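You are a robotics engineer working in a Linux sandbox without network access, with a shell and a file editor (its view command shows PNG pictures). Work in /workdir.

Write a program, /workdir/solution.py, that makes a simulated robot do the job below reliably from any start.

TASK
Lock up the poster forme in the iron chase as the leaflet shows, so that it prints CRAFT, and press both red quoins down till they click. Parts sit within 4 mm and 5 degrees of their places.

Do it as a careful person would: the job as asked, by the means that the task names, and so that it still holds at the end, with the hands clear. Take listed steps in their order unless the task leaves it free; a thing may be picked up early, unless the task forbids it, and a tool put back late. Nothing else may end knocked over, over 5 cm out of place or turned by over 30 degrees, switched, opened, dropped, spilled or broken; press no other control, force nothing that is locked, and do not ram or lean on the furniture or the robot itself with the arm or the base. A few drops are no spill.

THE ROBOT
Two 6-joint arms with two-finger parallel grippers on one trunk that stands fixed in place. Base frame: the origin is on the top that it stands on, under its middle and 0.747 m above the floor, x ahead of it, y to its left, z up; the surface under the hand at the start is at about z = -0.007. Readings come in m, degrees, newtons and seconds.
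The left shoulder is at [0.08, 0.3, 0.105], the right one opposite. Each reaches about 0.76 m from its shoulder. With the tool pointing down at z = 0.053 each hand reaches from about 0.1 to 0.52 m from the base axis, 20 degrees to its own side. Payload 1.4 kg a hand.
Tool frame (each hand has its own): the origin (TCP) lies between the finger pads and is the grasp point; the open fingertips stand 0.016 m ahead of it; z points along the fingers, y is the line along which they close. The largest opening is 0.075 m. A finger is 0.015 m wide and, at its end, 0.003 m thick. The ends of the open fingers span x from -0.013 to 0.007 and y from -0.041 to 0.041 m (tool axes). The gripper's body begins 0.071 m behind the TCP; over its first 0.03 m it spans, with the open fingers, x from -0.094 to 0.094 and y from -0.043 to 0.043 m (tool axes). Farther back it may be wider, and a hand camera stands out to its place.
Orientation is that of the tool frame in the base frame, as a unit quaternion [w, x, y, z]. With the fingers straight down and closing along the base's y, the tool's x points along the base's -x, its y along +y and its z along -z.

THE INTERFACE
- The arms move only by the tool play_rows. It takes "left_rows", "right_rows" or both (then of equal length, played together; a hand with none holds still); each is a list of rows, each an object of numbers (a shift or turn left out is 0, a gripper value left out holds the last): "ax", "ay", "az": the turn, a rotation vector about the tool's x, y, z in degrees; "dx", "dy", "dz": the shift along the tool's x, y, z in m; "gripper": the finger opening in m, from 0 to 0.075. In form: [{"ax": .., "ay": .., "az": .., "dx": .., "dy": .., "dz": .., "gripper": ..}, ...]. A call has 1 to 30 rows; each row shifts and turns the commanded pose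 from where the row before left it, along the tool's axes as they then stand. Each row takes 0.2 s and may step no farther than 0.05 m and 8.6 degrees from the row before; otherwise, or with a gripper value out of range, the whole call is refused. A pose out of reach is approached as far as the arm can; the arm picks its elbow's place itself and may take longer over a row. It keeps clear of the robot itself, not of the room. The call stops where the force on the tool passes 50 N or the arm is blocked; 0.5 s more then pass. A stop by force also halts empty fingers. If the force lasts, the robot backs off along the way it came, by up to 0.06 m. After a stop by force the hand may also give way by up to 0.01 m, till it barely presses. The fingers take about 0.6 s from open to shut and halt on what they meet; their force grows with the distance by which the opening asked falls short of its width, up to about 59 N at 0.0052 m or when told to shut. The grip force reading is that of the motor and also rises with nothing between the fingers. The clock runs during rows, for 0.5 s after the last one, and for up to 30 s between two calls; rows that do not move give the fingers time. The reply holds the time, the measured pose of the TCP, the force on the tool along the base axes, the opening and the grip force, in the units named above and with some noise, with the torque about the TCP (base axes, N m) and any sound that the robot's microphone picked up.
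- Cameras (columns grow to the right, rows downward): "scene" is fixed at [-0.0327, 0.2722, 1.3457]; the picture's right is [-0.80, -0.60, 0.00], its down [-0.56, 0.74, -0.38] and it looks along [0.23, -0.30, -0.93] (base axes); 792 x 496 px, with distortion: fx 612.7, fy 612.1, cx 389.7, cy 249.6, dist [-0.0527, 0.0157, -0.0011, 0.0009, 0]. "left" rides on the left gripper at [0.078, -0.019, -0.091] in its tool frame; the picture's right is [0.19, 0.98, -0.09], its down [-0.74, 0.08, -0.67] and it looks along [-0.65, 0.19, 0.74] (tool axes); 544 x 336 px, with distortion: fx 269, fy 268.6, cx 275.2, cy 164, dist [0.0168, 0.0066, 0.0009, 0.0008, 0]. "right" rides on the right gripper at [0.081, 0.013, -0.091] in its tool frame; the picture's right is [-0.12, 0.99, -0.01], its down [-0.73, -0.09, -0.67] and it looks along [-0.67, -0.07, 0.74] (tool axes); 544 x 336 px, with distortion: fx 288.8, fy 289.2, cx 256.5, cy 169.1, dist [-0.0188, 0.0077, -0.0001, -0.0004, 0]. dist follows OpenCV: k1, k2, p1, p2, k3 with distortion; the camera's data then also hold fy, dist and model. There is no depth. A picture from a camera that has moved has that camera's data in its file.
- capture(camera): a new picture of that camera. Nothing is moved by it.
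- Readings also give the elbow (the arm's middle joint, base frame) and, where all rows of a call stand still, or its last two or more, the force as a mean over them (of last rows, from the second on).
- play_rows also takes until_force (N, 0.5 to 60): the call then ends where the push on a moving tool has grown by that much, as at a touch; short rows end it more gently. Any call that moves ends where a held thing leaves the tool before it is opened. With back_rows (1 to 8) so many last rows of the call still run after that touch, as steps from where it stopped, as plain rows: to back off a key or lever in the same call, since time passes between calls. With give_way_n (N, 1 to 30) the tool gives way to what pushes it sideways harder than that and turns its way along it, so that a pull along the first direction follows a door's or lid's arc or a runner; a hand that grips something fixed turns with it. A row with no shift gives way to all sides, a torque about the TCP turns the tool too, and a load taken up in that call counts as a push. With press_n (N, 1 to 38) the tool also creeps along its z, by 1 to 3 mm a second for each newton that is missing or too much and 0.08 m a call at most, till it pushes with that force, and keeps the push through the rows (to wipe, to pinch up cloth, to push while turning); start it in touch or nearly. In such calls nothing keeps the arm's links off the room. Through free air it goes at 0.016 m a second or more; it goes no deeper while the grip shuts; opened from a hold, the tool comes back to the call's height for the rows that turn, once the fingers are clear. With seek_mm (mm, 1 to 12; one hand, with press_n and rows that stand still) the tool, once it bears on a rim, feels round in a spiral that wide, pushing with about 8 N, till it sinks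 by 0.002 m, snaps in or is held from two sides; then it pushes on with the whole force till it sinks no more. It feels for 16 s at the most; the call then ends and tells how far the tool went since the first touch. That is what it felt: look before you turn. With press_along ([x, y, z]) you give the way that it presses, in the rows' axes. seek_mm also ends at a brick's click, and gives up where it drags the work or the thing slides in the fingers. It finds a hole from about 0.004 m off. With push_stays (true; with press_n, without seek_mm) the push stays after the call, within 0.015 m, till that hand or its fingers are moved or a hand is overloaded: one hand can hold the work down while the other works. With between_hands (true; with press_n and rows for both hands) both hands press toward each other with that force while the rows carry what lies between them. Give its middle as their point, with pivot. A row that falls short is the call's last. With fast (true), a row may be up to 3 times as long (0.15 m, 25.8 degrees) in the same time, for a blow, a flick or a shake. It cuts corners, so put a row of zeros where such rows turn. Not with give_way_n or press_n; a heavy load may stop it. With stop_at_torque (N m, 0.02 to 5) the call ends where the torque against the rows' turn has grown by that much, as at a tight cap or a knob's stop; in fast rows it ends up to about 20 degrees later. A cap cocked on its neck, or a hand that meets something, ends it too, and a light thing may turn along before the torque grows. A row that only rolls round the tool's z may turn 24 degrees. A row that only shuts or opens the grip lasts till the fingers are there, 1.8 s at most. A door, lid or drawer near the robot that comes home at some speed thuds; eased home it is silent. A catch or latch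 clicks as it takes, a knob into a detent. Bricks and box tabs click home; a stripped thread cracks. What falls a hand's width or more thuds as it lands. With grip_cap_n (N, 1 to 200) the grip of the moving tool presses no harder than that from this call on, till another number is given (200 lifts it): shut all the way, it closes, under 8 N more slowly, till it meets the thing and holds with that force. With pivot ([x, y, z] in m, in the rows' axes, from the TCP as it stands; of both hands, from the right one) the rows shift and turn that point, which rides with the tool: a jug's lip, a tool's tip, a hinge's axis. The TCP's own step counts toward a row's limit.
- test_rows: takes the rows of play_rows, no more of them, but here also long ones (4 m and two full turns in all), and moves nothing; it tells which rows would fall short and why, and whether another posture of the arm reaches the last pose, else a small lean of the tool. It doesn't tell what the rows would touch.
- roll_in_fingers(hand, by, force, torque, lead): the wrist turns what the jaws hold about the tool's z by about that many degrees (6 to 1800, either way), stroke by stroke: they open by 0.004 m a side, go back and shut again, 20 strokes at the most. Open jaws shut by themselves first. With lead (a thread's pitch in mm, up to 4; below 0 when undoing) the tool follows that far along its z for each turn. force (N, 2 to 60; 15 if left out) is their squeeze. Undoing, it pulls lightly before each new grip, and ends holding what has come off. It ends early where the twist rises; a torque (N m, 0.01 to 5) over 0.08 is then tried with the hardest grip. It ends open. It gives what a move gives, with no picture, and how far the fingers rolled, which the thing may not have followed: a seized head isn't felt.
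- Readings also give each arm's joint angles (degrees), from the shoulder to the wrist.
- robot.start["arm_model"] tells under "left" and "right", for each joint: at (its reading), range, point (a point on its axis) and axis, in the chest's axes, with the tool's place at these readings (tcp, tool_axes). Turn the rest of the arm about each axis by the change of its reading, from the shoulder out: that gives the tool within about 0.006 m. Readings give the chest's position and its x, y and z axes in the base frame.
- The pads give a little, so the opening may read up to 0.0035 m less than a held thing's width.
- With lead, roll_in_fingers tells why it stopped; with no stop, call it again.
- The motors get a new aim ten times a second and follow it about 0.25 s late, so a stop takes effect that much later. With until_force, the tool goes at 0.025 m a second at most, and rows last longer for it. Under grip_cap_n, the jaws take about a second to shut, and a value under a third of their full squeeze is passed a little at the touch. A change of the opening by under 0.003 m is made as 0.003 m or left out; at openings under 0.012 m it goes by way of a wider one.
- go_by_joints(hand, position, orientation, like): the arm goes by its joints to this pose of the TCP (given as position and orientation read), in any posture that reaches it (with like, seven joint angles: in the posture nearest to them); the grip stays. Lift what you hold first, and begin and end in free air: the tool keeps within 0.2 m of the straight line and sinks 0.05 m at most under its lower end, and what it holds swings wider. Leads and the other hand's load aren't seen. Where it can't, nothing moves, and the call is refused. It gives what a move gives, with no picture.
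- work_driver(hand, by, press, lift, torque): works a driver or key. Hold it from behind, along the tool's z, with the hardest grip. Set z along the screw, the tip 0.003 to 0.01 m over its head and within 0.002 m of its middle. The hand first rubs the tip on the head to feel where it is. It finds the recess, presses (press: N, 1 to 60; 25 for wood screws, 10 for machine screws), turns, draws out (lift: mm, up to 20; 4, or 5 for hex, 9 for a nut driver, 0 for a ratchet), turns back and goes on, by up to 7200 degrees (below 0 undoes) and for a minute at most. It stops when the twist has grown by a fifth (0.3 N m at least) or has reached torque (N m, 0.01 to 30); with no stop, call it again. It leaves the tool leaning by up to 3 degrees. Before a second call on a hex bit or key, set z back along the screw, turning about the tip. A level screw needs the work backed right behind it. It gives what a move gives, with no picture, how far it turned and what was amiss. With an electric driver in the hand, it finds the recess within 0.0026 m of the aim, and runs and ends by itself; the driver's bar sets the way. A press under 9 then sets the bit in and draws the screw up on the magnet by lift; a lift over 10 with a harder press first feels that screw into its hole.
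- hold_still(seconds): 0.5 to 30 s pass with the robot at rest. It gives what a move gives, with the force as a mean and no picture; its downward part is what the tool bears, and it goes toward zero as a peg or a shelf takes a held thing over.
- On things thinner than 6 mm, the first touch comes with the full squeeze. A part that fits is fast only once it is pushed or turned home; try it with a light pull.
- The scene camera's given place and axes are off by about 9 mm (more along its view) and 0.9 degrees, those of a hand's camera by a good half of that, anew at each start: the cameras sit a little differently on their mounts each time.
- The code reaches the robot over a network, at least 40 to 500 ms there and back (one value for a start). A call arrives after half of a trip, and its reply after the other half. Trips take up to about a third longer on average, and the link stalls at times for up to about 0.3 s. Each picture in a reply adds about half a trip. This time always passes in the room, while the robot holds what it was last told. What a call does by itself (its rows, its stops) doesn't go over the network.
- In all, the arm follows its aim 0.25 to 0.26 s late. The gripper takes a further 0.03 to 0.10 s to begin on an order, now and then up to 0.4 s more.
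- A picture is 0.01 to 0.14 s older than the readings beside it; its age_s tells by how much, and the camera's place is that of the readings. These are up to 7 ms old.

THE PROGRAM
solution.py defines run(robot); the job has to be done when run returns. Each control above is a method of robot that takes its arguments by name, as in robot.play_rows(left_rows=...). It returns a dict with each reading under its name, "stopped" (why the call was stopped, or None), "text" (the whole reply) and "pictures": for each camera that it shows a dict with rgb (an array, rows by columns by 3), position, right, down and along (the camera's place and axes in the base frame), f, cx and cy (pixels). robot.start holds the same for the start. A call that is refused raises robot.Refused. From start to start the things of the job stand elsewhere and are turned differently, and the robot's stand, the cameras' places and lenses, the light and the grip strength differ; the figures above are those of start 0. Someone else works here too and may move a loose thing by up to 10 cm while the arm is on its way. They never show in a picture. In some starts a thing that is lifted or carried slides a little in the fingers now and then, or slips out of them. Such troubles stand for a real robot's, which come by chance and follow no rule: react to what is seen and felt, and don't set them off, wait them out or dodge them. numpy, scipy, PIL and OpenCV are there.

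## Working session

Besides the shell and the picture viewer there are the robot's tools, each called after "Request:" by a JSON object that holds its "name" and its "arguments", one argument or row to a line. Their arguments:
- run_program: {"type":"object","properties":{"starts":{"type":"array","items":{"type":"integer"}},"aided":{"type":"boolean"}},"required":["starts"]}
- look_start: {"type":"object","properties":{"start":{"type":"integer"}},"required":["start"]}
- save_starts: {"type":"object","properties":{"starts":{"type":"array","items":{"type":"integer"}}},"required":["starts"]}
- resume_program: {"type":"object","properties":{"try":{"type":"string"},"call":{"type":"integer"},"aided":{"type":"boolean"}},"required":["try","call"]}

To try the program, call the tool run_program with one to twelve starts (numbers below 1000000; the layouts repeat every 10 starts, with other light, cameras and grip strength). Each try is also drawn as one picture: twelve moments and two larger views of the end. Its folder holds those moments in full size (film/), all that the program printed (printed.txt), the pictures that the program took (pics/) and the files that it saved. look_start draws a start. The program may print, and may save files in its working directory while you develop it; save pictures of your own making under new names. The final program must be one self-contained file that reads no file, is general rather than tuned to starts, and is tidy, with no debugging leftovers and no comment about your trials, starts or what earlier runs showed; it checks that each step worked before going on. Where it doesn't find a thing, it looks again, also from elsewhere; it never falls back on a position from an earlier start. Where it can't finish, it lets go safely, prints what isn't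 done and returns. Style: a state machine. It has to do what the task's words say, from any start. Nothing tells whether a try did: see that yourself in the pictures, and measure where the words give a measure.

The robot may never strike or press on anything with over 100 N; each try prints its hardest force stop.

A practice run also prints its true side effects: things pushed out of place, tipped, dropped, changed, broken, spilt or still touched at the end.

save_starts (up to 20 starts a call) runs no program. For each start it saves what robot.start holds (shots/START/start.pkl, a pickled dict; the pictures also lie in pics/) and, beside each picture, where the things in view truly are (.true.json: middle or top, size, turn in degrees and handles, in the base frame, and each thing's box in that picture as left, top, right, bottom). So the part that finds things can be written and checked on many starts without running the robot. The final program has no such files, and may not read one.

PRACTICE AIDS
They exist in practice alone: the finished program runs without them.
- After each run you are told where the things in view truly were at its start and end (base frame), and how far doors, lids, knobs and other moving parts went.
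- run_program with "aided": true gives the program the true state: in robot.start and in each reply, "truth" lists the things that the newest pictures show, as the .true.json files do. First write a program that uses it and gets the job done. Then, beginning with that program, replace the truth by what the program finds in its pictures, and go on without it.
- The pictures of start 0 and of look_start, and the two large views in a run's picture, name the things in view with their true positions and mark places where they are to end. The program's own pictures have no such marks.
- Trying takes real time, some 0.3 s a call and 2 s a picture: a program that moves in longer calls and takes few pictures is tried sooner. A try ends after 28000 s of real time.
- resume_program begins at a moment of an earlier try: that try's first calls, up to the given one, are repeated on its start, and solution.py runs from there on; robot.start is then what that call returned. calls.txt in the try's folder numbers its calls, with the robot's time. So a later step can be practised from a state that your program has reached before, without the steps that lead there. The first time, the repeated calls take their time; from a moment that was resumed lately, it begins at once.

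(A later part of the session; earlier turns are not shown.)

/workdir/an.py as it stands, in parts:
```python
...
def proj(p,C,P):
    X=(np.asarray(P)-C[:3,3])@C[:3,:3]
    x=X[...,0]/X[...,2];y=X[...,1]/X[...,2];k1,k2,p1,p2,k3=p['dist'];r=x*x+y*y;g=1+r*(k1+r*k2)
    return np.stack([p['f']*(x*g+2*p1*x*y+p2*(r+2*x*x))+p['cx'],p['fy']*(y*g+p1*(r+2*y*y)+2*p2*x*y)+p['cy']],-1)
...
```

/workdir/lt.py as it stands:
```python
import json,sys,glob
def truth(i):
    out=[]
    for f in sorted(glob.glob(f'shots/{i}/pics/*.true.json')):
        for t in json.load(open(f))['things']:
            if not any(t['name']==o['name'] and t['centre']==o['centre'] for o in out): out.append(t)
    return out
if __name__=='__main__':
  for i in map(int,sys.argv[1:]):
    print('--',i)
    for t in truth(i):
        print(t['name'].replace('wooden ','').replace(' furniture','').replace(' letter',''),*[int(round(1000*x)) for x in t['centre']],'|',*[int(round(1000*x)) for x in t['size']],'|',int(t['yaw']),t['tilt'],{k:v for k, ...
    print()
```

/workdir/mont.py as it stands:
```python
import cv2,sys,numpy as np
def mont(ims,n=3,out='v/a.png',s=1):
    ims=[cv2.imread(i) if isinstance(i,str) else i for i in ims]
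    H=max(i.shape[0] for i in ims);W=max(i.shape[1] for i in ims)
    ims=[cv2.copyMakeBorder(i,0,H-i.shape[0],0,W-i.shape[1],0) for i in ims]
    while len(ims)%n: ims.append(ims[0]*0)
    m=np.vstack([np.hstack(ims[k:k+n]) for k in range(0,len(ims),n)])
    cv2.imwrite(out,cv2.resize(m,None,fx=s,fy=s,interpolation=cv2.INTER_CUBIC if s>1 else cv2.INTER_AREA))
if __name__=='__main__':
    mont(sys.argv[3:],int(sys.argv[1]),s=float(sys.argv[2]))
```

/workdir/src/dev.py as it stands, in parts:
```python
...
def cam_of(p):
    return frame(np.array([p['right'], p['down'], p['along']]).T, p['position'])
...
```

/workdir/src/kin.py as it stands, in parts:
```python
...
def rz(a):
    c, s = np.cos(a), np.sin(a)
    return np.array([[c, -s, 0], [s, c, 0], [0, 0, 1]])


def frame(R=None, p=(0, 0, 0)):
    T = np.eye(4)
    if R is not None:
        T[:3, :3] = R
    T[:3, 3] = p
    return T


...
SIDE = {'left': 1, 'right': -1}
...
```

```bash
cd /workdir && cat ch0.py em.py fg.py sv.py
```

```text
from an import *
from scipy.optimize import least_squares
def chase_edges(step=0.004):
    P=[];Tn=[];N=[];K=[]
    def rect(u0,u1,v0,v1,z,k,m=0.002):
        c=np.array([[u0,v0,z],[u1,v0,z],[u1,v1,z],[u0,v1,z]])/1000
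        for i in range(4):
            a,b=c[i],c[(i+1)%4];L=np.linalg.norm(b-a);t=(b-a)/L
            for x in np.linspace(m,L-m,max(3,int(L/step))):
                P.append(a+t*x);Tn.append(t);N.append([t[1],-t[0],0]);K.append(k)
    rect(-118,118,-84,84,16,0,.006);rect(-118,118,-84,84,0,1,.006);rect(-100,100,-66,66,16,2);rect(-100,100,-66,66,4,3)
    rect(-100.5,-54.5,69,81.8,16.1,4);rect(82.3,98.3,-15.4,36.2,4.1,5);rect(-66.7,29.3,-64,-48,4.1,6)
    return np.array(P),np.array(Tn),np.array(N),np.array(K)
EP,ET,EN,EK=chase_edges()
def samp(im,u):
    return cv2.remap(im,u[...,0].astype('f4'),u[...,1].astype('f4'),cv2.INTER_LINEAR,borderMode=cv2.BORDER_REPLICATE)
def measure(p,im,mask,C,R):
    e=C[:3,3];d=e-EP;face=(d*EN).sum(1)/np.linalg.norm(d,axis=1)
    top=EP+d*((0.016-EP[:,2])/d[:,2])[:,None]
    inside=(abs(top[:,0])<0.0985)&(abs(top[:,1])<0.0645)
    vis=np.where(EK==1,face>0.15,np.where(np.isin(EK,(3,5,6)),inside,True))&((-d@C[:3,2])>0.03)
    vis&=~((EK==2)&(face<0.03)&(face>-0.2))&~((EK==0)&(face>-0.03)&(face<0.2))
    u=proj(p,C,EP);t=proj(p,C,EP+ET*1e-4)-u;t/=np.linalg.norm(t,axis=1)[:,None]
    n=np.c_[-t[:,1],t[:,0]];n*=np.sign(((proj(p,C,EP+EN*1e-4)-u)*n).sum(1))[:,None]
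    vis&=(u[:,0]>3)&(u[:,0]<540)&(u[:,1]>3)&(u[:,1]<332)&(samp(mask,u[None])[0]==0)
    L=np.ones(3)/3;w=np.zeros((len(EP),3))
    w[EK==0]=np.where(face[EK==0]>0,-1,1)[:,None]*L;w[EK==1]=L;w[EK==2]=np.where(face[EK==2]>0,-1,1)[:,None]*L;w[EK==3]=-L
    w[EK==4]=(-.7,.7,0);w[EK>4]=(-.35,-.35,.7)
    i=np.nonzero(vis)[0]
    if len(i)<5: return i,u[i],n[i],0
    s=np.arange(-R-1,R+1.1,0.5)
    pr=sum(samp(im,u[i,None]+n[i,None]*s[:,None]+t[i,None]*a) for a in(-1.5,0,1.5))/3
    g=((pr[:,2:]-pr[:,:-2])*w[i,None]).sum(2);k=g[:,1:-1].argmax(1)+1;j=np.arange(len(i))
    a,b,c=g[j,k-1],g[j,k],g[j,k+1];good=(b>2.5)&(b>=a)&(b>=c)
    off=s[1:-1][k]+0.5*np.clip(0.5*(a-c)/(a-2*b+c-1e-9),-1,1)
    return i[good],(u[i]+n[i]*off[:,None])[good],n[i][good],len(i)
def ex(x): return frame(Rot.from_rotvec(x[:3]).as_matrix(),x[3:6])
def fit(p,im,mask,C,Rs=(14,10,7,4,3,2,2)):
    for R in Rs:
        i,u,n,nv=measure(p,im,mask,C,R)
        if len(i)<20: return C,0,None
        f=lambda x:np.r_[((proj(p,ex(x)@C,EP[i])-u)*n).sum(1),x[:3]*5*R,x[3:]*20*R]
        r=least_squares(f,np.zeros(6),loss='cauchy',f_scale=R/5,max_nfev=8);C=ex(r.x)@C
    return C,(abs(r.fun[:-6])<0.7).sum()/(nv+10),(i,u,n,r.fun[:-6])
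if __name__=='__main__':
  run=sys.argv[1]
  log=pickle.load(open(f'runs/{run}/log.pkl','rb'));out=[]
  rng=np.random.default_rng(0)
  for hand in SIDE:
    es=[e for e in log if e[0]==hand]
    st=np.array([e[2]['pictures'][hand]['rgb'] for e in es],'f4')
    g=cv2.GaussianBlur(np.percentile(np.ptp(st,axis=3),85,axis=0),(0,0),2)
    mask=cv2.dilate((cv2.GaussianBlur(np.percentile(st.mean(3),80,axis=0),(0,0),1)<0.85*np.percentile(st.mean(3),60)).astype('u1')*255,np.ones((9,9)))
    cv2.imwrite(f'v/mask_{hand}.png',mask)
    for e in es:
        h,r,c,T=e;p=c['pictures'][h];t=[t for t in c['truth'] if 'chase' in t['name']]
        if not t: continue
        t=t[0];s=(t['size'][0]+t['size'][1])/.404
        O=frame(rz(np.radians(t['yaw'])),np.array(t['centre'])-(0,0,.008*s))
        im=p['rgb'].astype('f4');warm=cv2.GaussianBlur(np.clip((im[...,0]-im[...,2])/(im[...,0]+20)-0.1,0,.3)-0.03,(0,0),5)
        P=np.vstack([(rng.uniform(-.4,.4,(int(max(o['size'])*200),3))*o['size'])@rz(np.radians(o['yaw'])).T+o['centre'] for o in c['truth'] if any(k in o['name'] for k in('wood','strip','quoin'))]+[(EP[EK>=4][::2]*s)@O[:3,:3].T+O[:3,3]])
        C0=cam_of(p);Tp=frame(None,r[h+'_position']);warm[mask>0]=0;warm[[0,-1]]=0;warm[:,[0,-1]]=0
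        P=P[(P-C0[:3,3])@C0[:3,2]>0.08]
        H=[Tp@ex(np.r_[rng.normal(0,.06,3),rng.normal(0,.008,3)])@inv(Tp)@C0 for _ in range(4000)]
        sc=np.array([samp(warm,proj(p,C,P)[None]).sum() for C in H]);best=(None,0,None)
        for k in np.argsort(-sc)[:8]:
            C=inv(O)@H[k];C[:3,3]/=s
            res=fit(p,im,mask,C)
            if res[1]>best[1]: best=res
            if best[1]>0.75: break
        print(round(best[1],2),end=' ',flush=True)
        if best[1]>0.55: out.append(dict(h=h,r=r,p=p,C=best[0],O=O,s=s,obs=best[2],T=T))
  pickle.dump(out,open(f'runs/{run}/fit.pkl','wb'))
from ch0 import *
def links(hand,q,geo=None):
    s=SIDE[hand]
    A=[frame(rz(-s*q[0]),(0.06,0.3*s,0.1047)),frame(ry(q[1]),(0.02,0,0)),frame(ry(q[2]-np.pi/2),(0,0,0.264)),frame(ry(q[3]-np.pi/2),(0.245,0,0.06)),frame(rx(s*(q[4]-np.pi/2)),(0,0,-0.074)),frame(rz(s*q[5])),frame(DOWN,(-0.044,0,-0.1663))]
    T=np.eye(4);o=[]
    for i,a in enumerate(A):
        if geo is not None and i<6: a=frame(None,a[:3,3])@ex(geo[i])@frame(a[:3,:3])
        T=T@a;o.append(T)
    return o
def torque(hand,q):
    s=SIDE[hand];L=links(hand,q)
    ms=[(1,1.47,(0,0,.132)),(2,0.98,(.12,0,.054)),(3,.47,(.03,0,-.06)),(4,.4,(0,0,-.0)),(5,.7,(-.01,0,-.075))]
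    ax=[-s*L[0][:3,2],L[1][:3,1],L[2][:3,1],L[3][:3,1],s*L[4][:3,0],s*L[5][:3,2]]
    return np.array([sum(np.cross(L[k][:3,:3]@c+L[k][:3,3]-L[j][:3,3],(0,0,-9.81*m))@ax[j] for k,m,c in ms if k>=j) for j in range(6)])
if __name__=='__main__':
 for run in sys.argv[1:]:
  D=pickle.load(open(f'runs/{run}/fit.pkl','rb'))
  for h in SIDE:
    E=[d for d in D if d['h']==h]
    Xs=np.array([inv(pose_of(d['r'],h))@cam_of(d['p']) for d in E]);X=np.median(Xs,0);X[:3,:3]=Rot.from_matrix(X[:3,:3]).as_matrix()
    for d in E:
        d['q']=ik(h,cam_of(d['p'])@inv(X));d['tau']=torque(h,d['q']);d['lag']=ik(h,d['T'])-d['q']
        i,u,n,e=d['obs'];k=abs(e)<1;d['obs']=(i[k][::3],u[k][::3],n[k][::3],e[k][::3])
    for a,d in enumerate(E): d['dir']=np.sign(d['q']-E[a-1]['q'])*(a>0)
    blocks=dict(off=[.06]*6,cam=[.01]*3+[.005]*3,obj=[1e-4,1e-4,.005,.0004,.0004,.0004,.002],comp=[.01]*6,sg=[.01]*6,dr=[.01]*6,lag=[.5]*6,geo=([.01]*3+[.002]*3)*6,gain=[.02]*6,sin=[.02]*12,bt=[.02]*3,br=[.03]*3,k=[.5])
    def cam(d,P):
        q=d['q']+P['off']+P['comp']*d['tau']+P['sg']*np.tanh(d['tau']/.05)+P['dr']*d['dir']+P['lag']*d['lag']+P['gain']*(d['q']-np.radians([0,30,90,60,90,0]))+P['sin'][:6]*np.sin(d['q'])+P['sin'][6:]*np.cos(d['q'])
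        T=links(h,q,P['geo'].reshape(6,6) if P['geo'].any() else None)[-1];B=frame(None,(.06,.3*SIDE[h],0))
        T[:3,3]+=P['k']*(d['r'][h+'_position']-T[:3,3])
        return B@ex(np.r_[P['br'],P['bt']])@inv(B)@T@X@ex(P['cam'])
    for use in [['off','cam','obj']+u.split() for u in ('comp bt','comp bt br','comp k','comp bt br sg dr','comp bt br sg dr gain','comp bt br sg dr lag gain geo')]:
        def un(x):
            P={k:np.zeros(len(v)) for k,v in blocks.items()};a=0
            for k in use: P[k]=x[a:a+len(blocks[k])]*blocks[k];a+=len(blocks[k])
            return P
        def f(x):
            P=un(x);o=[]
            for d in E:
                C=inv(d['O']@ex(P['obj']))@cam(d,P);C[:3,3]/=d['s']+P['obj'][6]
                i,u,n,e=d['obs'];o.append(((proj(d['p'],C,EP[i])-u)*n).sum(1))
            return np.r_[np.concatenate(o)/2,x]
        n=sum(len(blocks[k]) for k in use)
        r=least_squares(f,np.zeros(n),loss='soft_l1',max_nfev=12);P=un(r.x)
        er=[]
        for d in E:
            C=d['C'].copy();C[:3,3]*=d['s']+P['obj'][6];A=d['O']@ex(P['obj'])@C@inv(X);B=cam(d,P)@inv(X)
            er.append(np.r_[(A[:3,3]-B[:3,3])*1000,np.degrees(Rot.from_matrix(A[:3,:3]@B[:3,:3].T).as_rotvec())])
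        print(run,h,use[3:],'px',(np.median(abs(r.fun[:-n]))*3).round(2),'tcp',(np.median(np.abs(er),0)*1.5).round(2))
        if len(use)in(9,): print('   ',*[f"{k} {(np.degrees(P[k]) if k not in('cam','lag','gain','bt','k') else P[k]*1000).round(1)}" for k in use if k not in('obj','geo')])
from ch0 import *
import glob
H=[]
for f in sorted(glob.glob('runs/007*/log.pkl')):
    log=pickle.load(open(f,'rb'))
    for h in SIDE:
        es=[e for e in log if e[0]==h]
        Xs=np.array([inv(pose_of(e[1],h))@cam_of(e[2]['pictures'][h]) for e in es]);X=np.median(Xs,0);X[:3,:3]=Rot.from_matrix(X[:3,:3]).as_matrix()
        H.append(dict(X=X,h=h,V=[(e[2]['pictures'][h],np.log(e[2]['pictures'][h]['rgb'].astype('f4').mean(2)+40),e[1][h+'_opening']) for e in es[:4]+[(h,log[0][1],log[0][1])]],x=np.zeros(6)))
N0=np.array([[3,1.7,16],[5,6,-15],[7,21.5,-56],[7.5,21.5,-63],[3,0,16],[-11,0,16],[-40,0,-13.]])
SEG=[(0,1,10),(1,2,10),(2,3,3),(4,0,2),(5,4,5),(6,5,8)]
def pts(N,w,cy):
    P=[];T=[]
    for s in(1,-1):
        M=N/1000*(1,s,1)+(0,s*w/2,0)
        for a,b,n in SEG:
            if a>4 and (w<0.02 or s*cy>w/2-0.004): continue
            P+=[M[a]+(M[b]-M[a])*t for t in (np.arange(n)+1)/(n+1)];T+=[(M[b]-M[a])*s]*n
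    return np.array(P),np.array(T)
def geo(p,C,P,T):
    u=proj(p,C,P);t=proj(p,C,P+T*1e-3)-u;t/=np.linalg.norm(t,axis=1)[:,None];return u,np.c_[t[:,1],-t[:,0]]
N=N0.copy();rng=np.random.default_rng(0)
for d in H:
    best=-1e9;G=[pts(N,w,d['X'][1,3]) for p,im,w in d['V']];B=[cv2.GaussianBlur(v[1],(0,0),2) for v in d['V']]
    for k in range(600):
        x=np.r_[0,0,0,rng.normal(0,.004,3)] if k<300 else d['x']+np.r_[0,0,0,rng.normal(0,.001,3)];sc=0
        for (p,im,w),g,b in zip(d['V'],G,B):
            u,n=geo(p,d['X']@ex(x),*g);sc+=(samp(b,(u+3*n)[None])-samp(b,(u-3*n)[None])).sum()
        if sc>best: best=sc;d['x']=x
for R in (8,5,3,2,2):
    for d in H:
        d['o']=[]
        for p,im,w in d['V']:
            u,n=geo(p,d['X']@ex(d['x']),*pts(N,w,d['X'][1,3]));s=np.arange(-R-.5,R+.6,.25)
            pr=samp(cv2.GaussianBlur(im,(0,0),.7),u[:,None]+n[:,None]*s[:,None]);g=pr[:,4:]-pr[:,:-4]
            g2=np.maximum(g-.7*g.max(1)[:,None],0)+1e-9
            d['o'].append((u+n*((g2@s[2:-2])/g2.sum(1))[:,None],n*((g.max(1)>.06)&(u[:,1]<332)&(u[:,0]>3)&(u[:,0]<540))[:,None]))
    def res(d,x,N): return np.r_[np.concatenate([((proj(p,d['X']@ex(x),pts(N,w,d['X'][1,3])[0])-u)*n).sum(1) for (p,im,w),(u,n) in zip(d['V'],d['o'])])/.5,x/([.006]*3+[.003,.003,.005])]
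    for it in range(4):
        A=np.zeros((141,141));b=np.zeros(141);A[:21,:21]=np.eye(21)/16;b[:21]=(N-N0).ravel()/16;al=[]
        for k,d in enumerate(H):
            r=res(d,d['x'],N);J=np.array([(res(d,d['x'],N+e.reshape(7,3)*1e-3)-r)/1e-3 for e in np.eye(21)]+[(res(d,d['x']+e*1e-6,N)-r)/1e-6 for e in np.eye(6)]).T
            w=1/(1+(r/R*1.5)**2);w[-6:]=1;i=np.r_[0:21,21+6*k:27+6*k];A[np.ix_(i,i)]+=J.T@(J*w[:,None]);b[i]+=J.T@(r*w);al.append(np.median(abs(r))*.75)
        x=-np.linalg.solve(A,b);N=N+x[:21].reshape(7,3)
        for k,d in enumerate(H): d['x']=d['x']+x[21+6*k:27+6*k]
print(np.round(al,2));print(N.round(1).tolist())
for d in H: print(d['h'][0],(d['x']*1000).round(1).tolist(),end=' ')
ims=[]
for d in H[::4]:
  for p,im,w in d['V'][:4:3]:
    im=p['rgb'][...,::-1].copy()
    for u in proj(p,d['X']@ex(d['x']),pts(N,w,d['X'][1,3])[0]): cv2.circle(im,tuple(u.round().astype(int)),1,(0,0,255),-1)
    ims.append(im)
mont(ims[:6],3,s=.9)
def run(robot):
    s = robot.start; log = [('start', s, s)]
    def go(h, q): return gbj(robot, h, fk(h, np.radians(q)))
    def grip(h, w): return robot.play_rows(**{h + '_rows': [{'gripper': w}, {}]})
    PARK = [-30, -35, 100, 74, 90, 0]
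    for h in SIDE: go(h, [np.degrees(joints_of(s, h)[0])] + PARK[1:]); go(h, PARK)
    for h in SIDE:
        go(h, [0, -15, 110, 74, 70, 105])
        for w in (0.075, 0.05, 0.025, 0.0):
            r = grip(h, w); log.append((h, r, robot.capture(camera=h), 'finger'))
        for q in ([-95, -25, 95, 74, 62, 105], [-50, -5, 80, 74, 62, 105], [-10, -25, 95, 74, 62, 105], [25, -5, 80, 74, 62, 105], [42, -25, 100, 74, 70, 105],
                  [70, 0, 70, 74, 120, -105], [40, -35, 105, 74, 112, -105], [-5, -5, 80, 74, 118, -105], [-45, -35, 105, 74, 112, -105]):
            try:
                r = go(h, q); log.append((h, r, robot.capture(camera=h), fk(h, np.radians(q))))
            except robot.Refused as e: print(q, e)
        go(h, PARK)
    log.append(('scene', r, robot.capture(camera='scene')))
    pickle.dump(log, open('log.pkl', 'wb'))
```

View /workdir/start0/pics/000_scene.png

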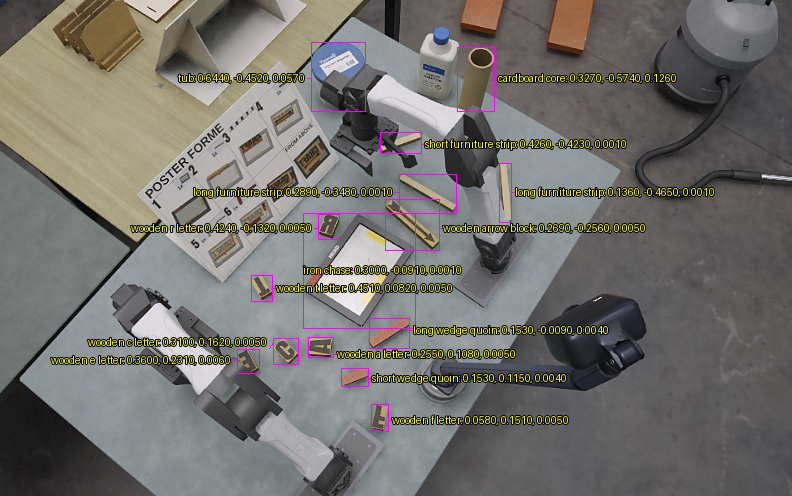

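```bash
cd /workdir && ls runs runs/003_start0 runs/003_start0/pics runs/008_start15/pics | tr '\n' ' '; python3 lt.py 0 1 2 3 4 5 6 7 9 | sed 's/ 0 ;/;/g'
```

```text
runs: 002_start1 003_start0 004_start0 004_start3 005_start0 005_start4 006_start0 006_start4 007_start2 007_start20 007_start21 007_start23 007_start24 007_start26 007_start27 007_start28 007_start29 007_start5 008_start15 009_start28 010_start28  runs/003_start0: calls.txt film film.png pics printed.txt solution.py  runs/003_start0/pics: 000_left.json 000_left.png 000_right.json 000_right.png 000_scene.json 000_scene.png 021_right.json 021_right.png 024_right.json 024_right.png 026_right.json 026_right.png 028_right.json 028_right.png 031_right.json 031_right.png 033_right.json 033_right.png 035_right.json 035_right.png  runs/008_start15/pics: 000_left.json 000_left.png 000_right.json 000_right.png 000_scene.json 000_scene.png 015_left.json 015_left.png 018_left.json 018_left.png 021_left.json 021_left.png 025_left.json 025_left.png 028_left.json 028_left.png 033_left.json 033_left.png 036_left.json 036_left.png 040_left.json 040_left.png 043_left.json 043_left.png 047_left.json 047_left.png 051_left.json 051_left.png 055_left.json 055_left.png 058_left.json 058_left.png 062_left.json 062_left.png 065_left.json 065_left.png 070_left.json 070_left.png 073_left.json 073_left.png 077_left.json 077_left.png 080_left.json 080_left.png 084_left.json 084_left.png 088_left.json 088_left.png 092_left.json 092_left.png 095_left.json 095_left.png 099_left.json 099_left.png 102_left.json 102_left.png 107_left.json 107_left.png 110_left.json 110_left.png 114_left.json 114_left.png 117_left.json 117_left.png 121_left.json 121_left.png 127_right.json 127_right.png 130_right.json 130_right.png 135_right.json 135_right.png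 138_right.json 138_right.png 142_right.json 142_right.png 145_right.json 145_right.png 149_right.json 149_right.png 153_right.json 153_right.png 157_right.json 157_right.png 161_right.json 161_right.png 164_right.json 164_right.png -- 0
iron chase 300 -91 1 | 228 162 15 | -86; t 451 82 5 | 28 49 22 | 70; f 58 151 5 | 27 49 22 | 25; a 255 108 5 | 37 49 22 | -56; r 424 -132 5 | 33 49 22 | -162; c 310 162 5 | 30 49 22 | 84; arrow block 269 -256 5 | 156 25 22 | -7; long strip 136 -465 1 | 156 16 15 | -53; long strip 289 -348 1 | 156 16 15 | 4; short strip 426 -423 1 | 106 16 15 | -120; long wedge quoin 153 -9 4 | 97 19 21 | 70; short wedge quoin 153 115 4 | 19 54 21 | -31; k 387 303 5 | 35 48 22 | -68; e 360 231 6 | 25 49 24 | -111; cardboard core 327 -574 126 | 56 56 265 | 11; tub 644 -452 57 | 132 132 128 | -110; 
-- 1
iron chase 287 -169 -2 | 229 163 16 | -89; t 243 64 1 | 28 49 23 | 113; f 94 -105 1 | 27 49 23 | -145; a 126 41 1 | 37 49 23 | 82; r 116 170 1 | 34 49 23 | 23; c 379 21 1 | 30 49 23 | 177; arrow block 327 -317 1 | 157 25 23 | 179; long strip 127 -580 -2 | 157 17 16 | 19; long strip 285 -407 -2 | 157 17 16 | 7; short strip 318 -476 -2 | 107 17 16 | 0; long wedge quoin 169 -364 1 | 97 19 21 | 82; short wedge quoin 46 89 1 | 19 54 21 | 31; k 413 161 1 | 38 53 22 | -120; poster forme leaflet 576 -119 123 | 420 193 265 | -86; developer tank 352 -710 55 | 120 120 130 | -4; 
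-- 2
iron chase 300 137 2 | 229 163 16 | -112; t 453 539 6 | 28 49 23 | -85; f 382 321 6 | 27 49 23 | 103; a 175 228 6 | 37 49 23 | -117; r 115 158 6 | 33 49 23 | -51; c 274 400 6 | 30 49 23 | 36; arrow block 337 -50 6 | 157 25 23 | -11; long strip 335 -122 2 | 157 16 16 | 11; long strip 151 -42 2 | 157 16 16 | 80; short strip 236 -291 2 | 107 16 16 | -101; long wedge quoin 445 94 5 | 97 19 21 | -59; short wedge quoin 279 326 5 | 19 54 21 | 73; k 426 390 5 | 38 53 22 | -114; e 351 420 8 | 28 55 24 | 63 90 ; poster forme leaflet 606 5 127 | 420 193 265 | -98; 
-- 3
iron chase 292 66 -1 | 225 160 15 | -81; t 156 286 3 | 28 48 22 | 36; f 312 245 3 | 26 48 22 | -47; a 189 454 3 | 36 48 22 | 9; r 323 315 3 | 33 48 22 | -85; c 78 158 3 | 30 48 22 | -165; arrow block 376 -67 3 | 154 24 22 | 5; long strip 389 -148 -1 | 154 16 15 | 8; long strip 198 -177 -1 | 154 16 15 | -13; short strip 466 -281 -1 | 105 16 15 | 35; long wedge quoin 457 163 2 | 95 19 21 | -103; short wedge quoin 219 299 2 | 19 53 21 | 0; cardboard core 528 -419 137 | 56 56 290 | -123; k 440 431 3 | 39 55 24 | -108; e 285 411 18 | 27 53 25 | -122 90 ; poster forme leaflet 618 136 124 | 420 193 265 | -96; 
-- 4
iron chase 320 145 1 | 223 159 15 | -78; t 163 259 5 | 28 48 22 | -166; f 122 532 5 | 26 48 22 | 31; a 282 405 5 | 36 48 22 | -112; r 455 304 5 | 33 48 22 | 161; c 303 337 5 | 29 48 22 | 32; arrow block 486 -89 5 | 153 24 22 | -77; long strip 234 -22 1 | 153 16 15 | 167; long strip 301 -93 1 | 153 16 15 | 164; short strip 149 -175 1 | 104 16 15 | 117; long wedge quoin 475 171 4 | 95 19 21 | 114; short wedge quoin 360 602 4 | 19 53 21 | -120; k 477 442 12 | 37 52 22 | 121 90 ; e 315 500 6 | 27 54 24 | -59; oil can 662 -313 87 | 186 78 186 | -139 0 {'handles': [[0.593, -0.373, 0.053]]}; poster forme leaflet 634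 136 126 | 420 193 265 | -94; 
-- 5
iron chase 292 -171 1 | 247 176 17 | -93; t 520 -33 5 | 31 53 24 | -86; f 369 55 5 | 29 53 24 | 30; a 199 158 5 | 40 53 24 | 86; r 296 237 5 | 36 53 24 | -166; c 189 46 5 | 32 53 24 | -31; arrow block 345 -363 5 | 169 27 24 | 8; long strip 141 -179 1 | 169 18 17 | 82; long strip 326 -501 1 | 169 18 17 | -121; short strip 105 -520 1 | 115 18 17 | -75; long wedge quoin 419 -193 4 | 105 21 23 | -94; short wedge quoin 434 -37 4 | 21 59 23 | -174; poster forme leaflet 567 -310 126 | 420 193 265 | -95; e 334 117 6 | 28 54 25 | -58; k 468 99 5 | 38 54 25 | -144; developer tank 677 73 58 | 120 120 130 | 129; 
-- 6
iron chase 304 -168 -2 | 231 165 16 | -81; t 167 1 2 | 29 50 23 | 108; f 181 -248 2 | 27 50 23 | -140; a 309 213 2 | 37 50 23 | 146; r 103 97 2 | 34 50 23 | 76; c 466 121 2 | 30 50 23 | 36; arrow block 218 -410 2 | 158 25 23 | -155; long strip 335 -502 -2 | 158 17 16 | 6; long strip 259 -462 -2 | 158 17 16 | 12; short strip 347 -608 -2 | 108 17 16 | -139; long wedge quoin 94 -143 1 | 98 20 22 | 72; short wedge quoin 201 69 1 | 20 55 22 | -71; k 392 101 2 | 34 48 24 | -53; e 246 153 2 | 26 52 22 | -61; 
-- 7
iron chase 326 219 3 | 226 161 15 | -97; f 336 432 7 | 26 49 22 | -177; a 162 241 7 | 36 49 22 | 20; r 192 371 7 | 33 49 22 | -161; c 377 619 7 | 30 49 22 | -109; arrow block 305 74 7 | 155 24 22 | -8; long strip 264 -8 3 | 155 16 15 | 17; long strip 463 333 3 | 155 16 15 | -68; short strip 366 -184 3 | 106 16 15 | 146; long wedge quoin 380 -66 6 | 96 19 21 | -62; short wedge quoin 190 135 6 | 19 54 21 | 59; tub 566 -279 60 | 132 132 128 | -160; k 463 491 15 | 39 54 24 | 115 90 ; poster forme leaflet 612 166 128 | 420 193 265 | -96; e 308 515 6 | 28 55 22 | -50; developer tank 566 573 61 | 120 120 130 | 59; 
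-- 9
iron chase 230 178 3 | 219 156 15 | -78; t 284 481 7 | 27 47 22 | 37; f 390 325 7 | 26 47 22 | -104; a 445 267 7 | 35 47 22 | -28; r 369 153 7 | 32 47 22 | 97; arrow block 349 -30 7 | 150 24 22 | -41; long strip 127 -36 3 | 150 16 15 | -159; long strip 337 -133 3 | 150 16 15 | -71; short strip 201 -159 3 | 102 16 15 | 43; long wedge quoin 292 363 6 | 93 19 20 | -139; short wedge quoin 377 518 6 | 19 52 20 | -143; k 441 408 7 | 35 49 22 | -88; e 355 457 7 | 25 50 23 | -109; oil can 602 469 89 | 186 78 186 | 42 0 {'handles': [[0.67, 0.53, 0.055]]}; poster forme leaflet 607 33 128 | 420 193 265 | -93; developer tank 88 614 61 | 120 120 130 | 125; 
```

```bash
cd /workdir && python3 mont.py 3 1.1 runs/003_start0/pics/0{21,24,26,28,31,33}_right.png
```

```text
(no output)
```

View /workdir/v/a.png

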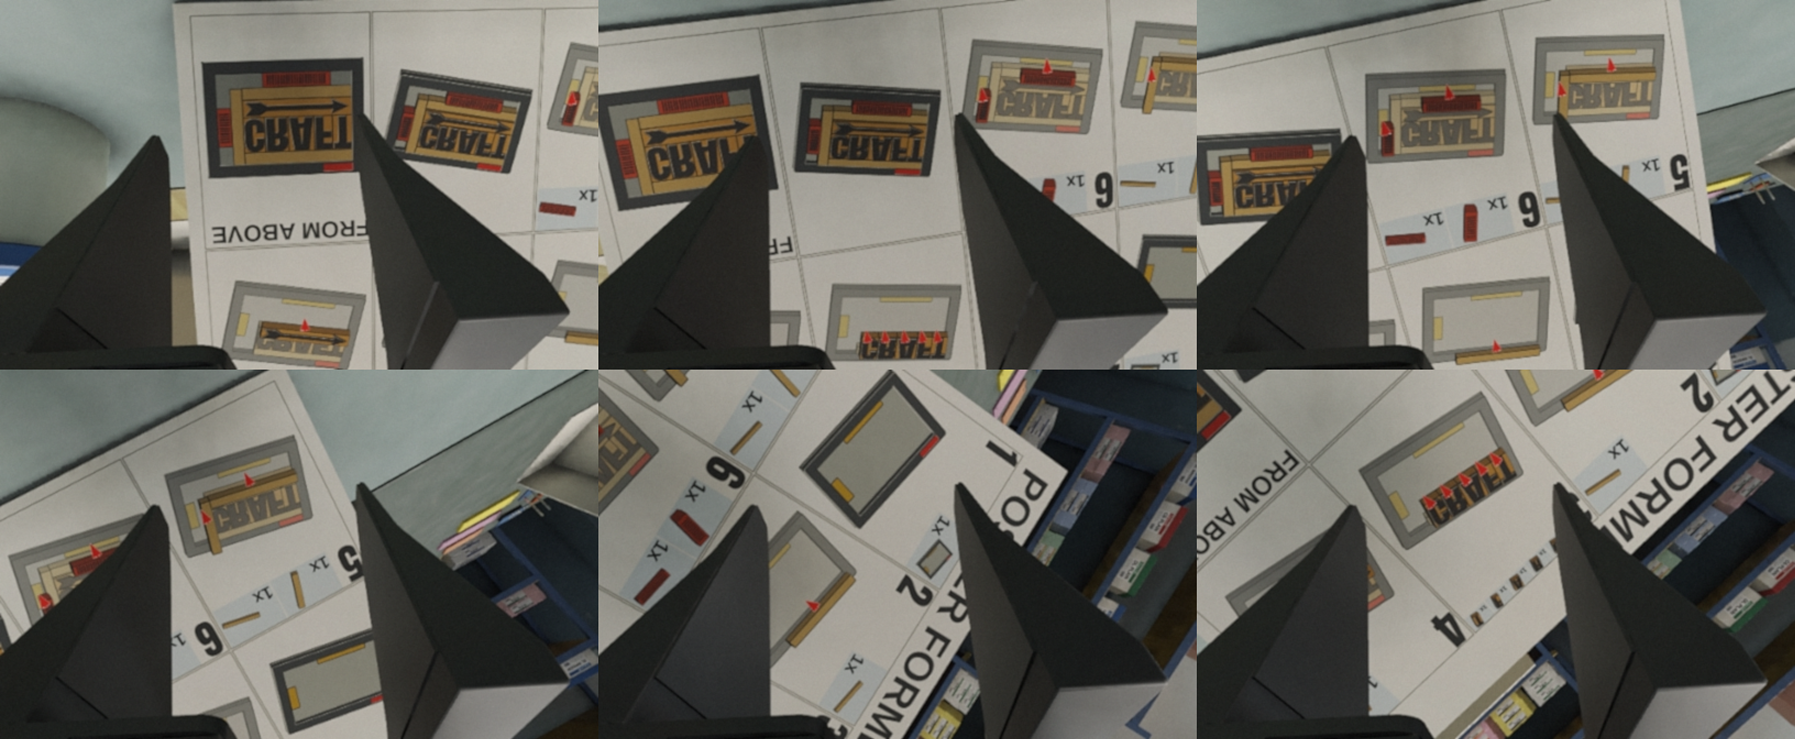

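```bash
cd /workdir && cat > t1.py <<'E'
from an import *
log=pickle.load(open('runs/007_start23/log.pkl','rb'))
ims=[e[2]['pictures'][e[0]]['rgb'][...,::-1] for e in log if e[0]=='left'][4:]
mont(ims,3,s=1.0)
log=pickle.load(open('runs/008_start15/log.pkl','rb'))
print([(i,e[3]) for i,e in enumerate(log) if len(e)>3 and isinstance(e[3],str)])
ims=[e[2]['pictures'][e[0]]['rgb'][...,::-1] for e in log if e[0] in SIDE]
mont(ims[::4][:12],4,'v/b.png',s=.8)
E
python3 t1.py
```

```text
[(1, 'wooden f letter'), (2, 'wooden f letter'), (3, 'wooden f letter'), (4, 'wooden f letter'), (5, 'wooden f letter'), (6, 'wooden a letter'), (7, 'wooden a letter'), (8, 'wooden a letter'), (9, 'wooden a letter'), (10, 'wooden a letter'), (11, 'wooden r letter'), (12, 'wooden r letter'), (13, 'wooden r letter'), (14, 'wooden r letter'), (15, 'wooden r letter'), (16, 'wooden c letter'), (17, 'wooden c letter'), (18, 'wooden c letter'), (19, 'wooden c letter'), (20, 'wooden c letter'), (21, 'wooden e letter'), (22, 'wooden e letter'), (23, 'wooden e letter'), (24, 'wooden e letter'), (25, 'wooden e letter'), (26, 'wooden k letter'), (27, 'wooden k letter'), (28, 'wooden k letter'), (29, 'wooden k letter'), (30, 'wooden k letter'), (31, 'wooden t letter'), (32, 'wooden t letter'), (33, 'wooden arrow block'), (34, 'wooden arrow block'), (35, 'wooden arrow block'), (36, 'wooden arrow block'), (37, 'wooden arrow block'), (38, 'long wedge quoin'), (39, 'long wedge quoin'), (40, 'short wedge quoin'), (41, 'short wedge quoin')]
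```

View /workdir/v/a.png

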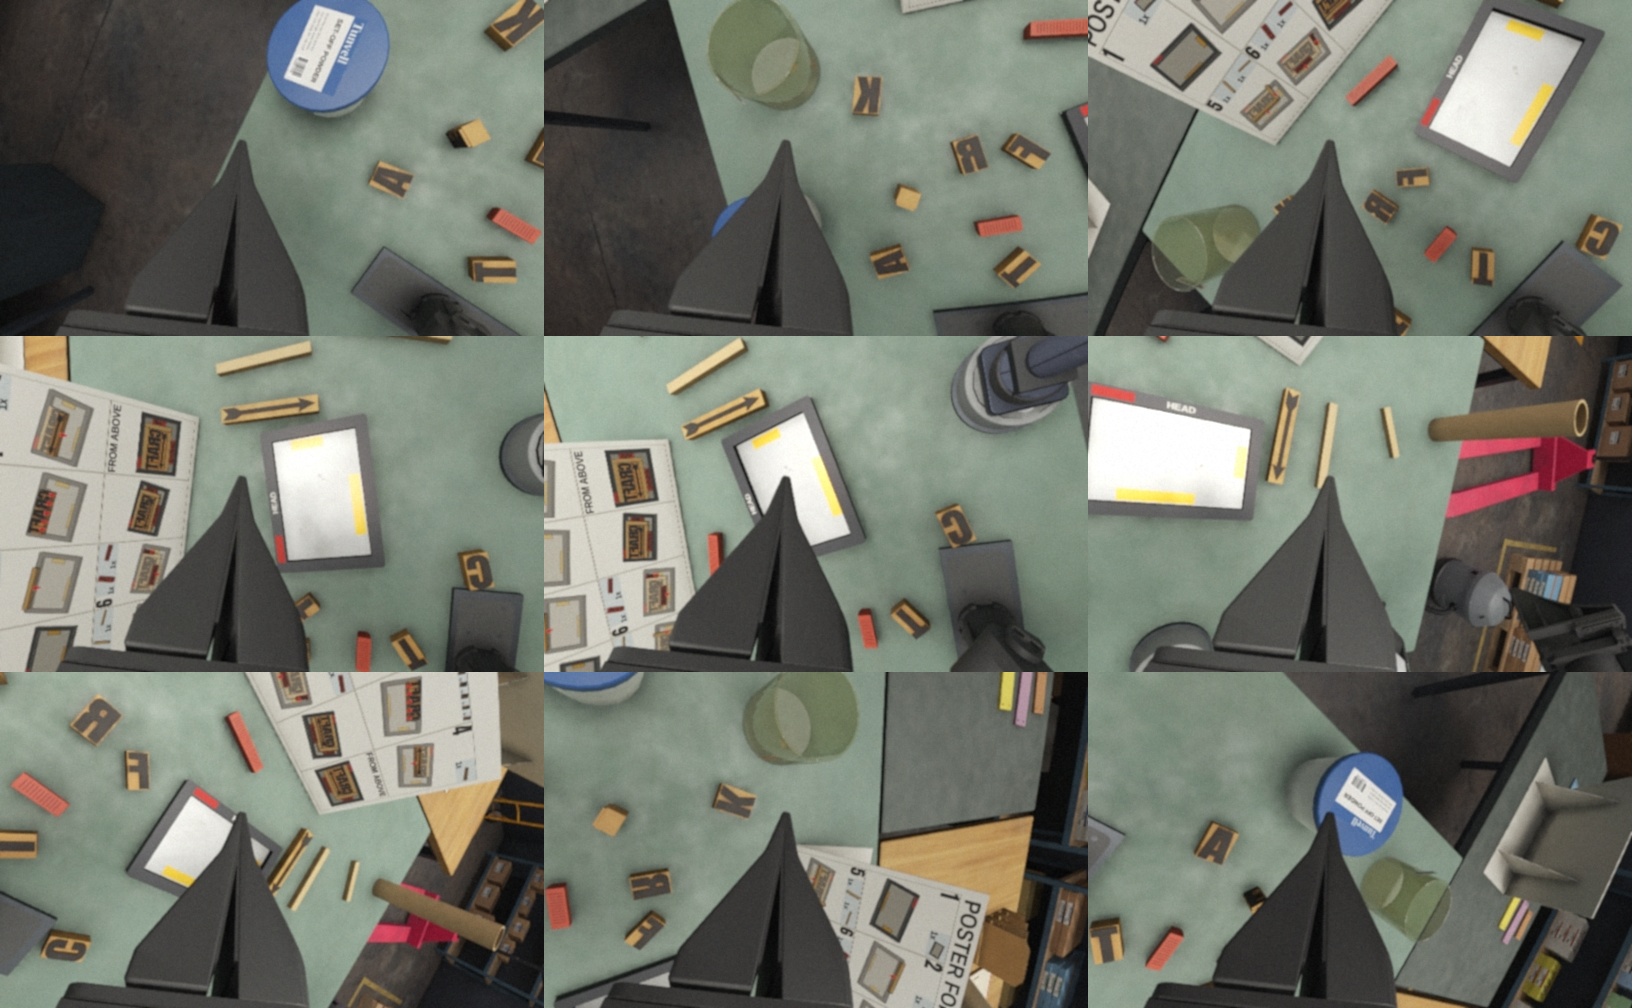

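View /workdir/v/b.png

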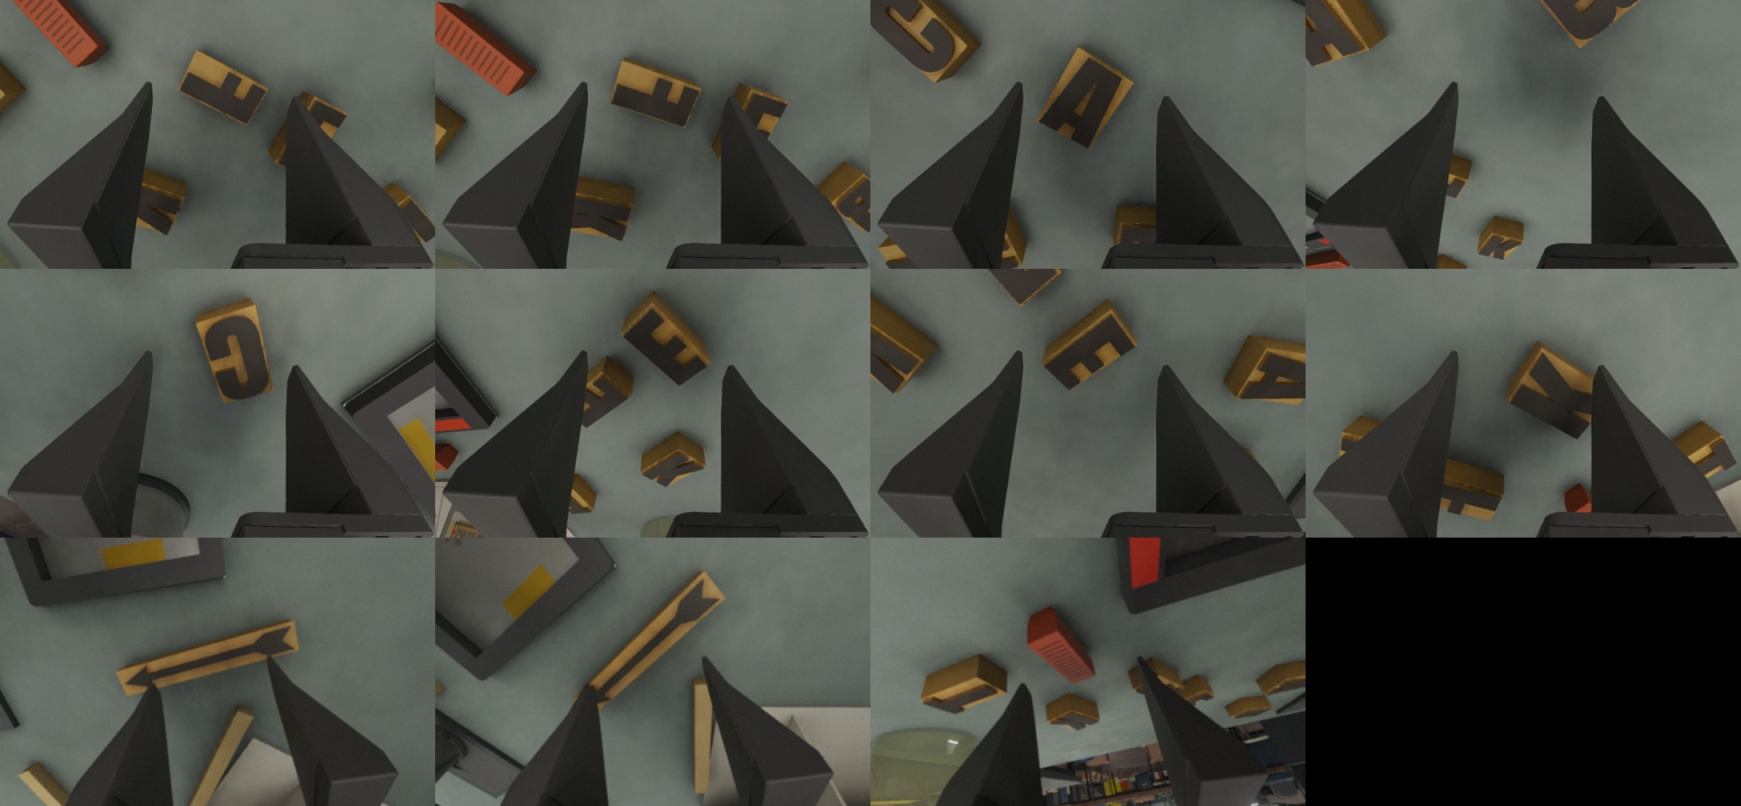

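```bash
cd /workdir && cat > t1.py <<'E'
from an import *
import glob
ims=[]
for f in sorted(glob.glob('runs/007*/log.pkl')):
    log=pickle.load(open(f,'rb'))
    tr=[t for e in log for t in e[2].get('truth',[]) if 'leaflet' in t['name']]
    t=tr[0] if tr else dict(centre=[.6,0,.125],yaw=-90)
    O=frame(rz(np.radians(t['yaw'])),t['centre'])
    c=O@[0.11,-0.05,-0.04,1];best=None
    for e in log:
        if e[0] in SIDE and not isinstance(e[3],str):
            p=e[2]['pictures'][e[0]];C=cam_of(p);d=(c[:3]-C[:3,3])@C[:3,2]
            if d<.05: continue
            u=proj(p,C,c[:3])
            if 40<u[0]<500 and 40<u[1]<290 and abs(u[0]-270)>(u[1]-90)*.7 and (best is None or d<best[0]): best=(d,p,u)
    if best:
        ims.append(cv2.resize(cv2.getRectSubPix(best[1]['rgb'][...,::-1].copy(),(170,170),tuple(best[2])),None,fx=2,fy=2,interpolation=cv2.INTER_CUBIC))
mont(ims,5)
log=pickle.load(open('runs/008_start15/log.pkl','rb'))
ims=[e[2]['pictures'][e[0]]['rgb'][10:230,130:410,::-1] for e in [log[i] for i in (2,3,7,8,38,39,40,41)]]
mont([np.clip(i*1.7,0,255).astype('u1') for i in ims],4,'v/b.png',s=1.6)
E
python3 t1.py
```

```text
(no output)
```

View /workdir/v/a.png

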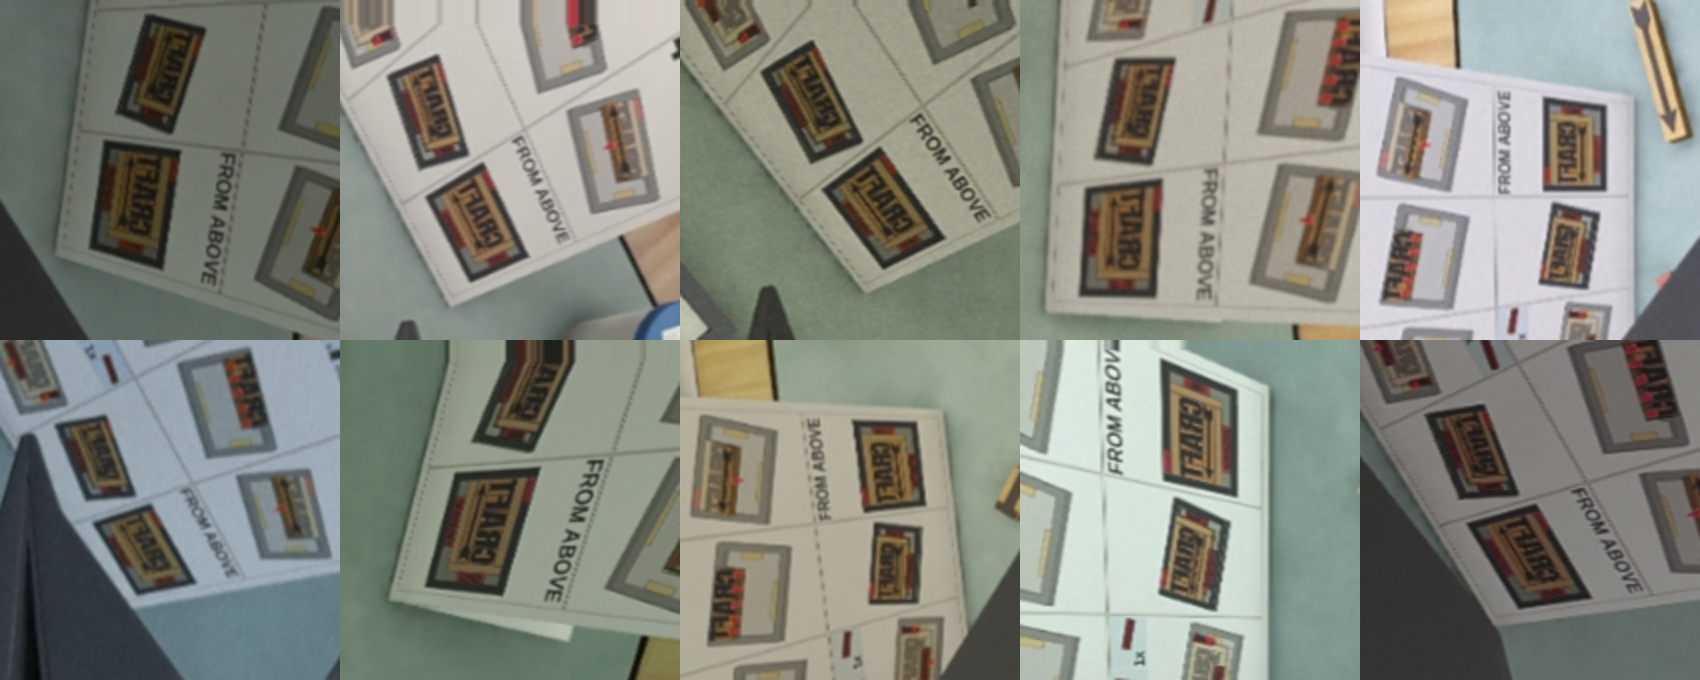

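View /workdir/v/b.png

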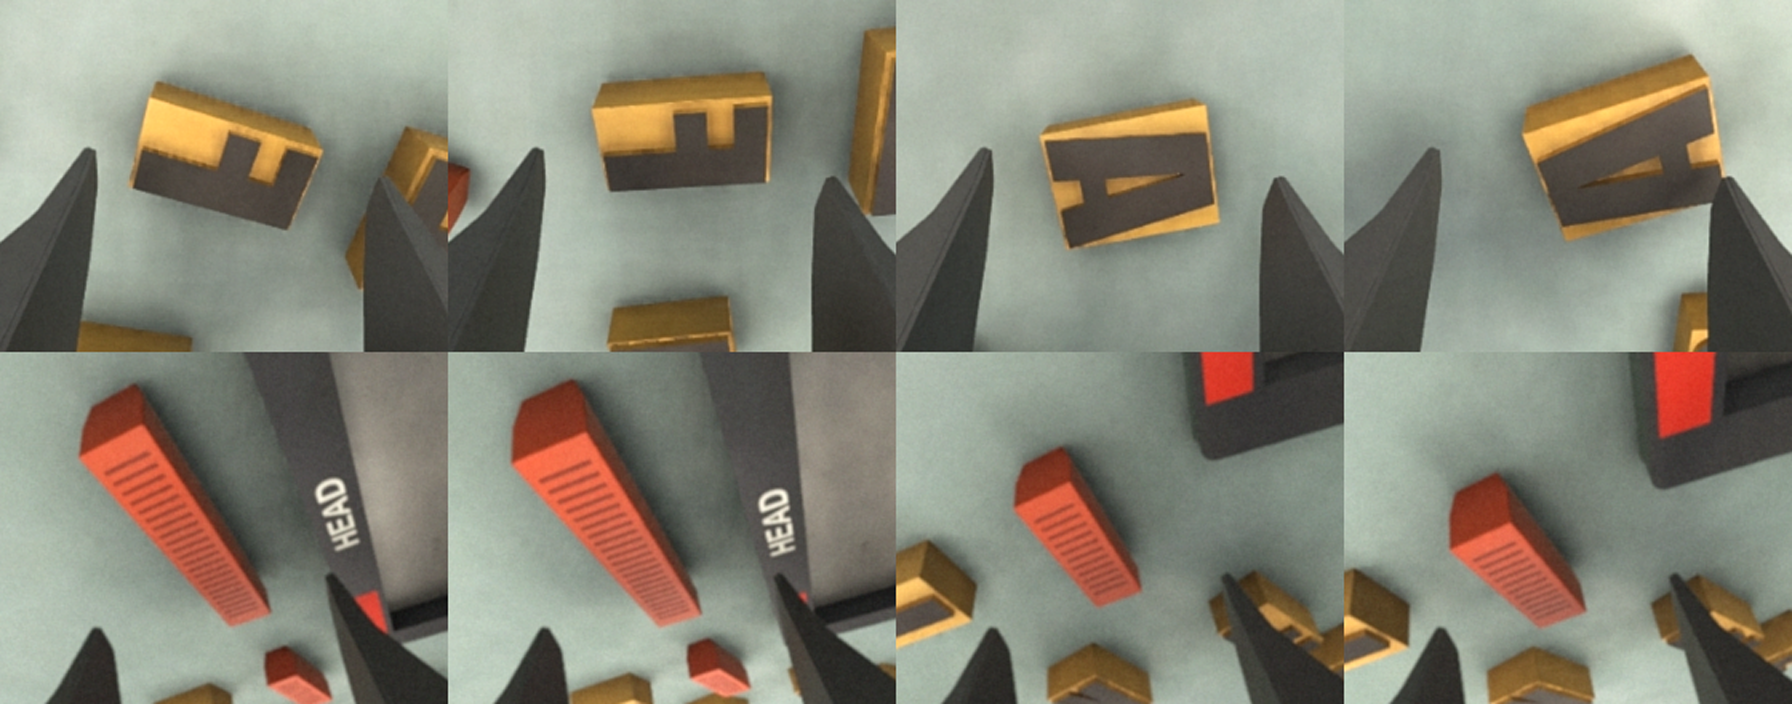

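```bash
cd /workdir && cat > t1.py <<'E'
from an import *
log=pickle.load(open('runs/008_start15/log.pkl','rb'))
ims=[]
for i,e in enumerate(log):
    if e[0] not in SIDE or 'letter' not in e[3]: continue
    h,r,c,n=e;p=c['pictures'][h];C=cam_of(p)
    t=[t for t in c['truth'] if t['name']==n] or [t for t in log[0][1]['truth'] if t['name']==n];t=t[0]
    O=frame(rz(np.radians(t['yaw'])),t['centre'])
    g=(np.arange(220)-110)*.0005
    P=np.stack([*np.meshgrid(g,-g),np.full((220,220),t['size'][2]/2)],-1)@O[:3,:3].T+O[:3,3]
    u=proj(p,C,P).astype('f4');im=cv2.remap(p['rgb'][...,::-1],u[...,0],u[...,1],cv2.INTER_CUBIC)
    im=np.clip(im*1.6,0,255).astype('u1');cv2.putText(im,str(i),(3,15),0,.5,(0,0,255));ims.append(im)
mont(ims,8)
E
python3 t1.py
```

```text
(no output)
```

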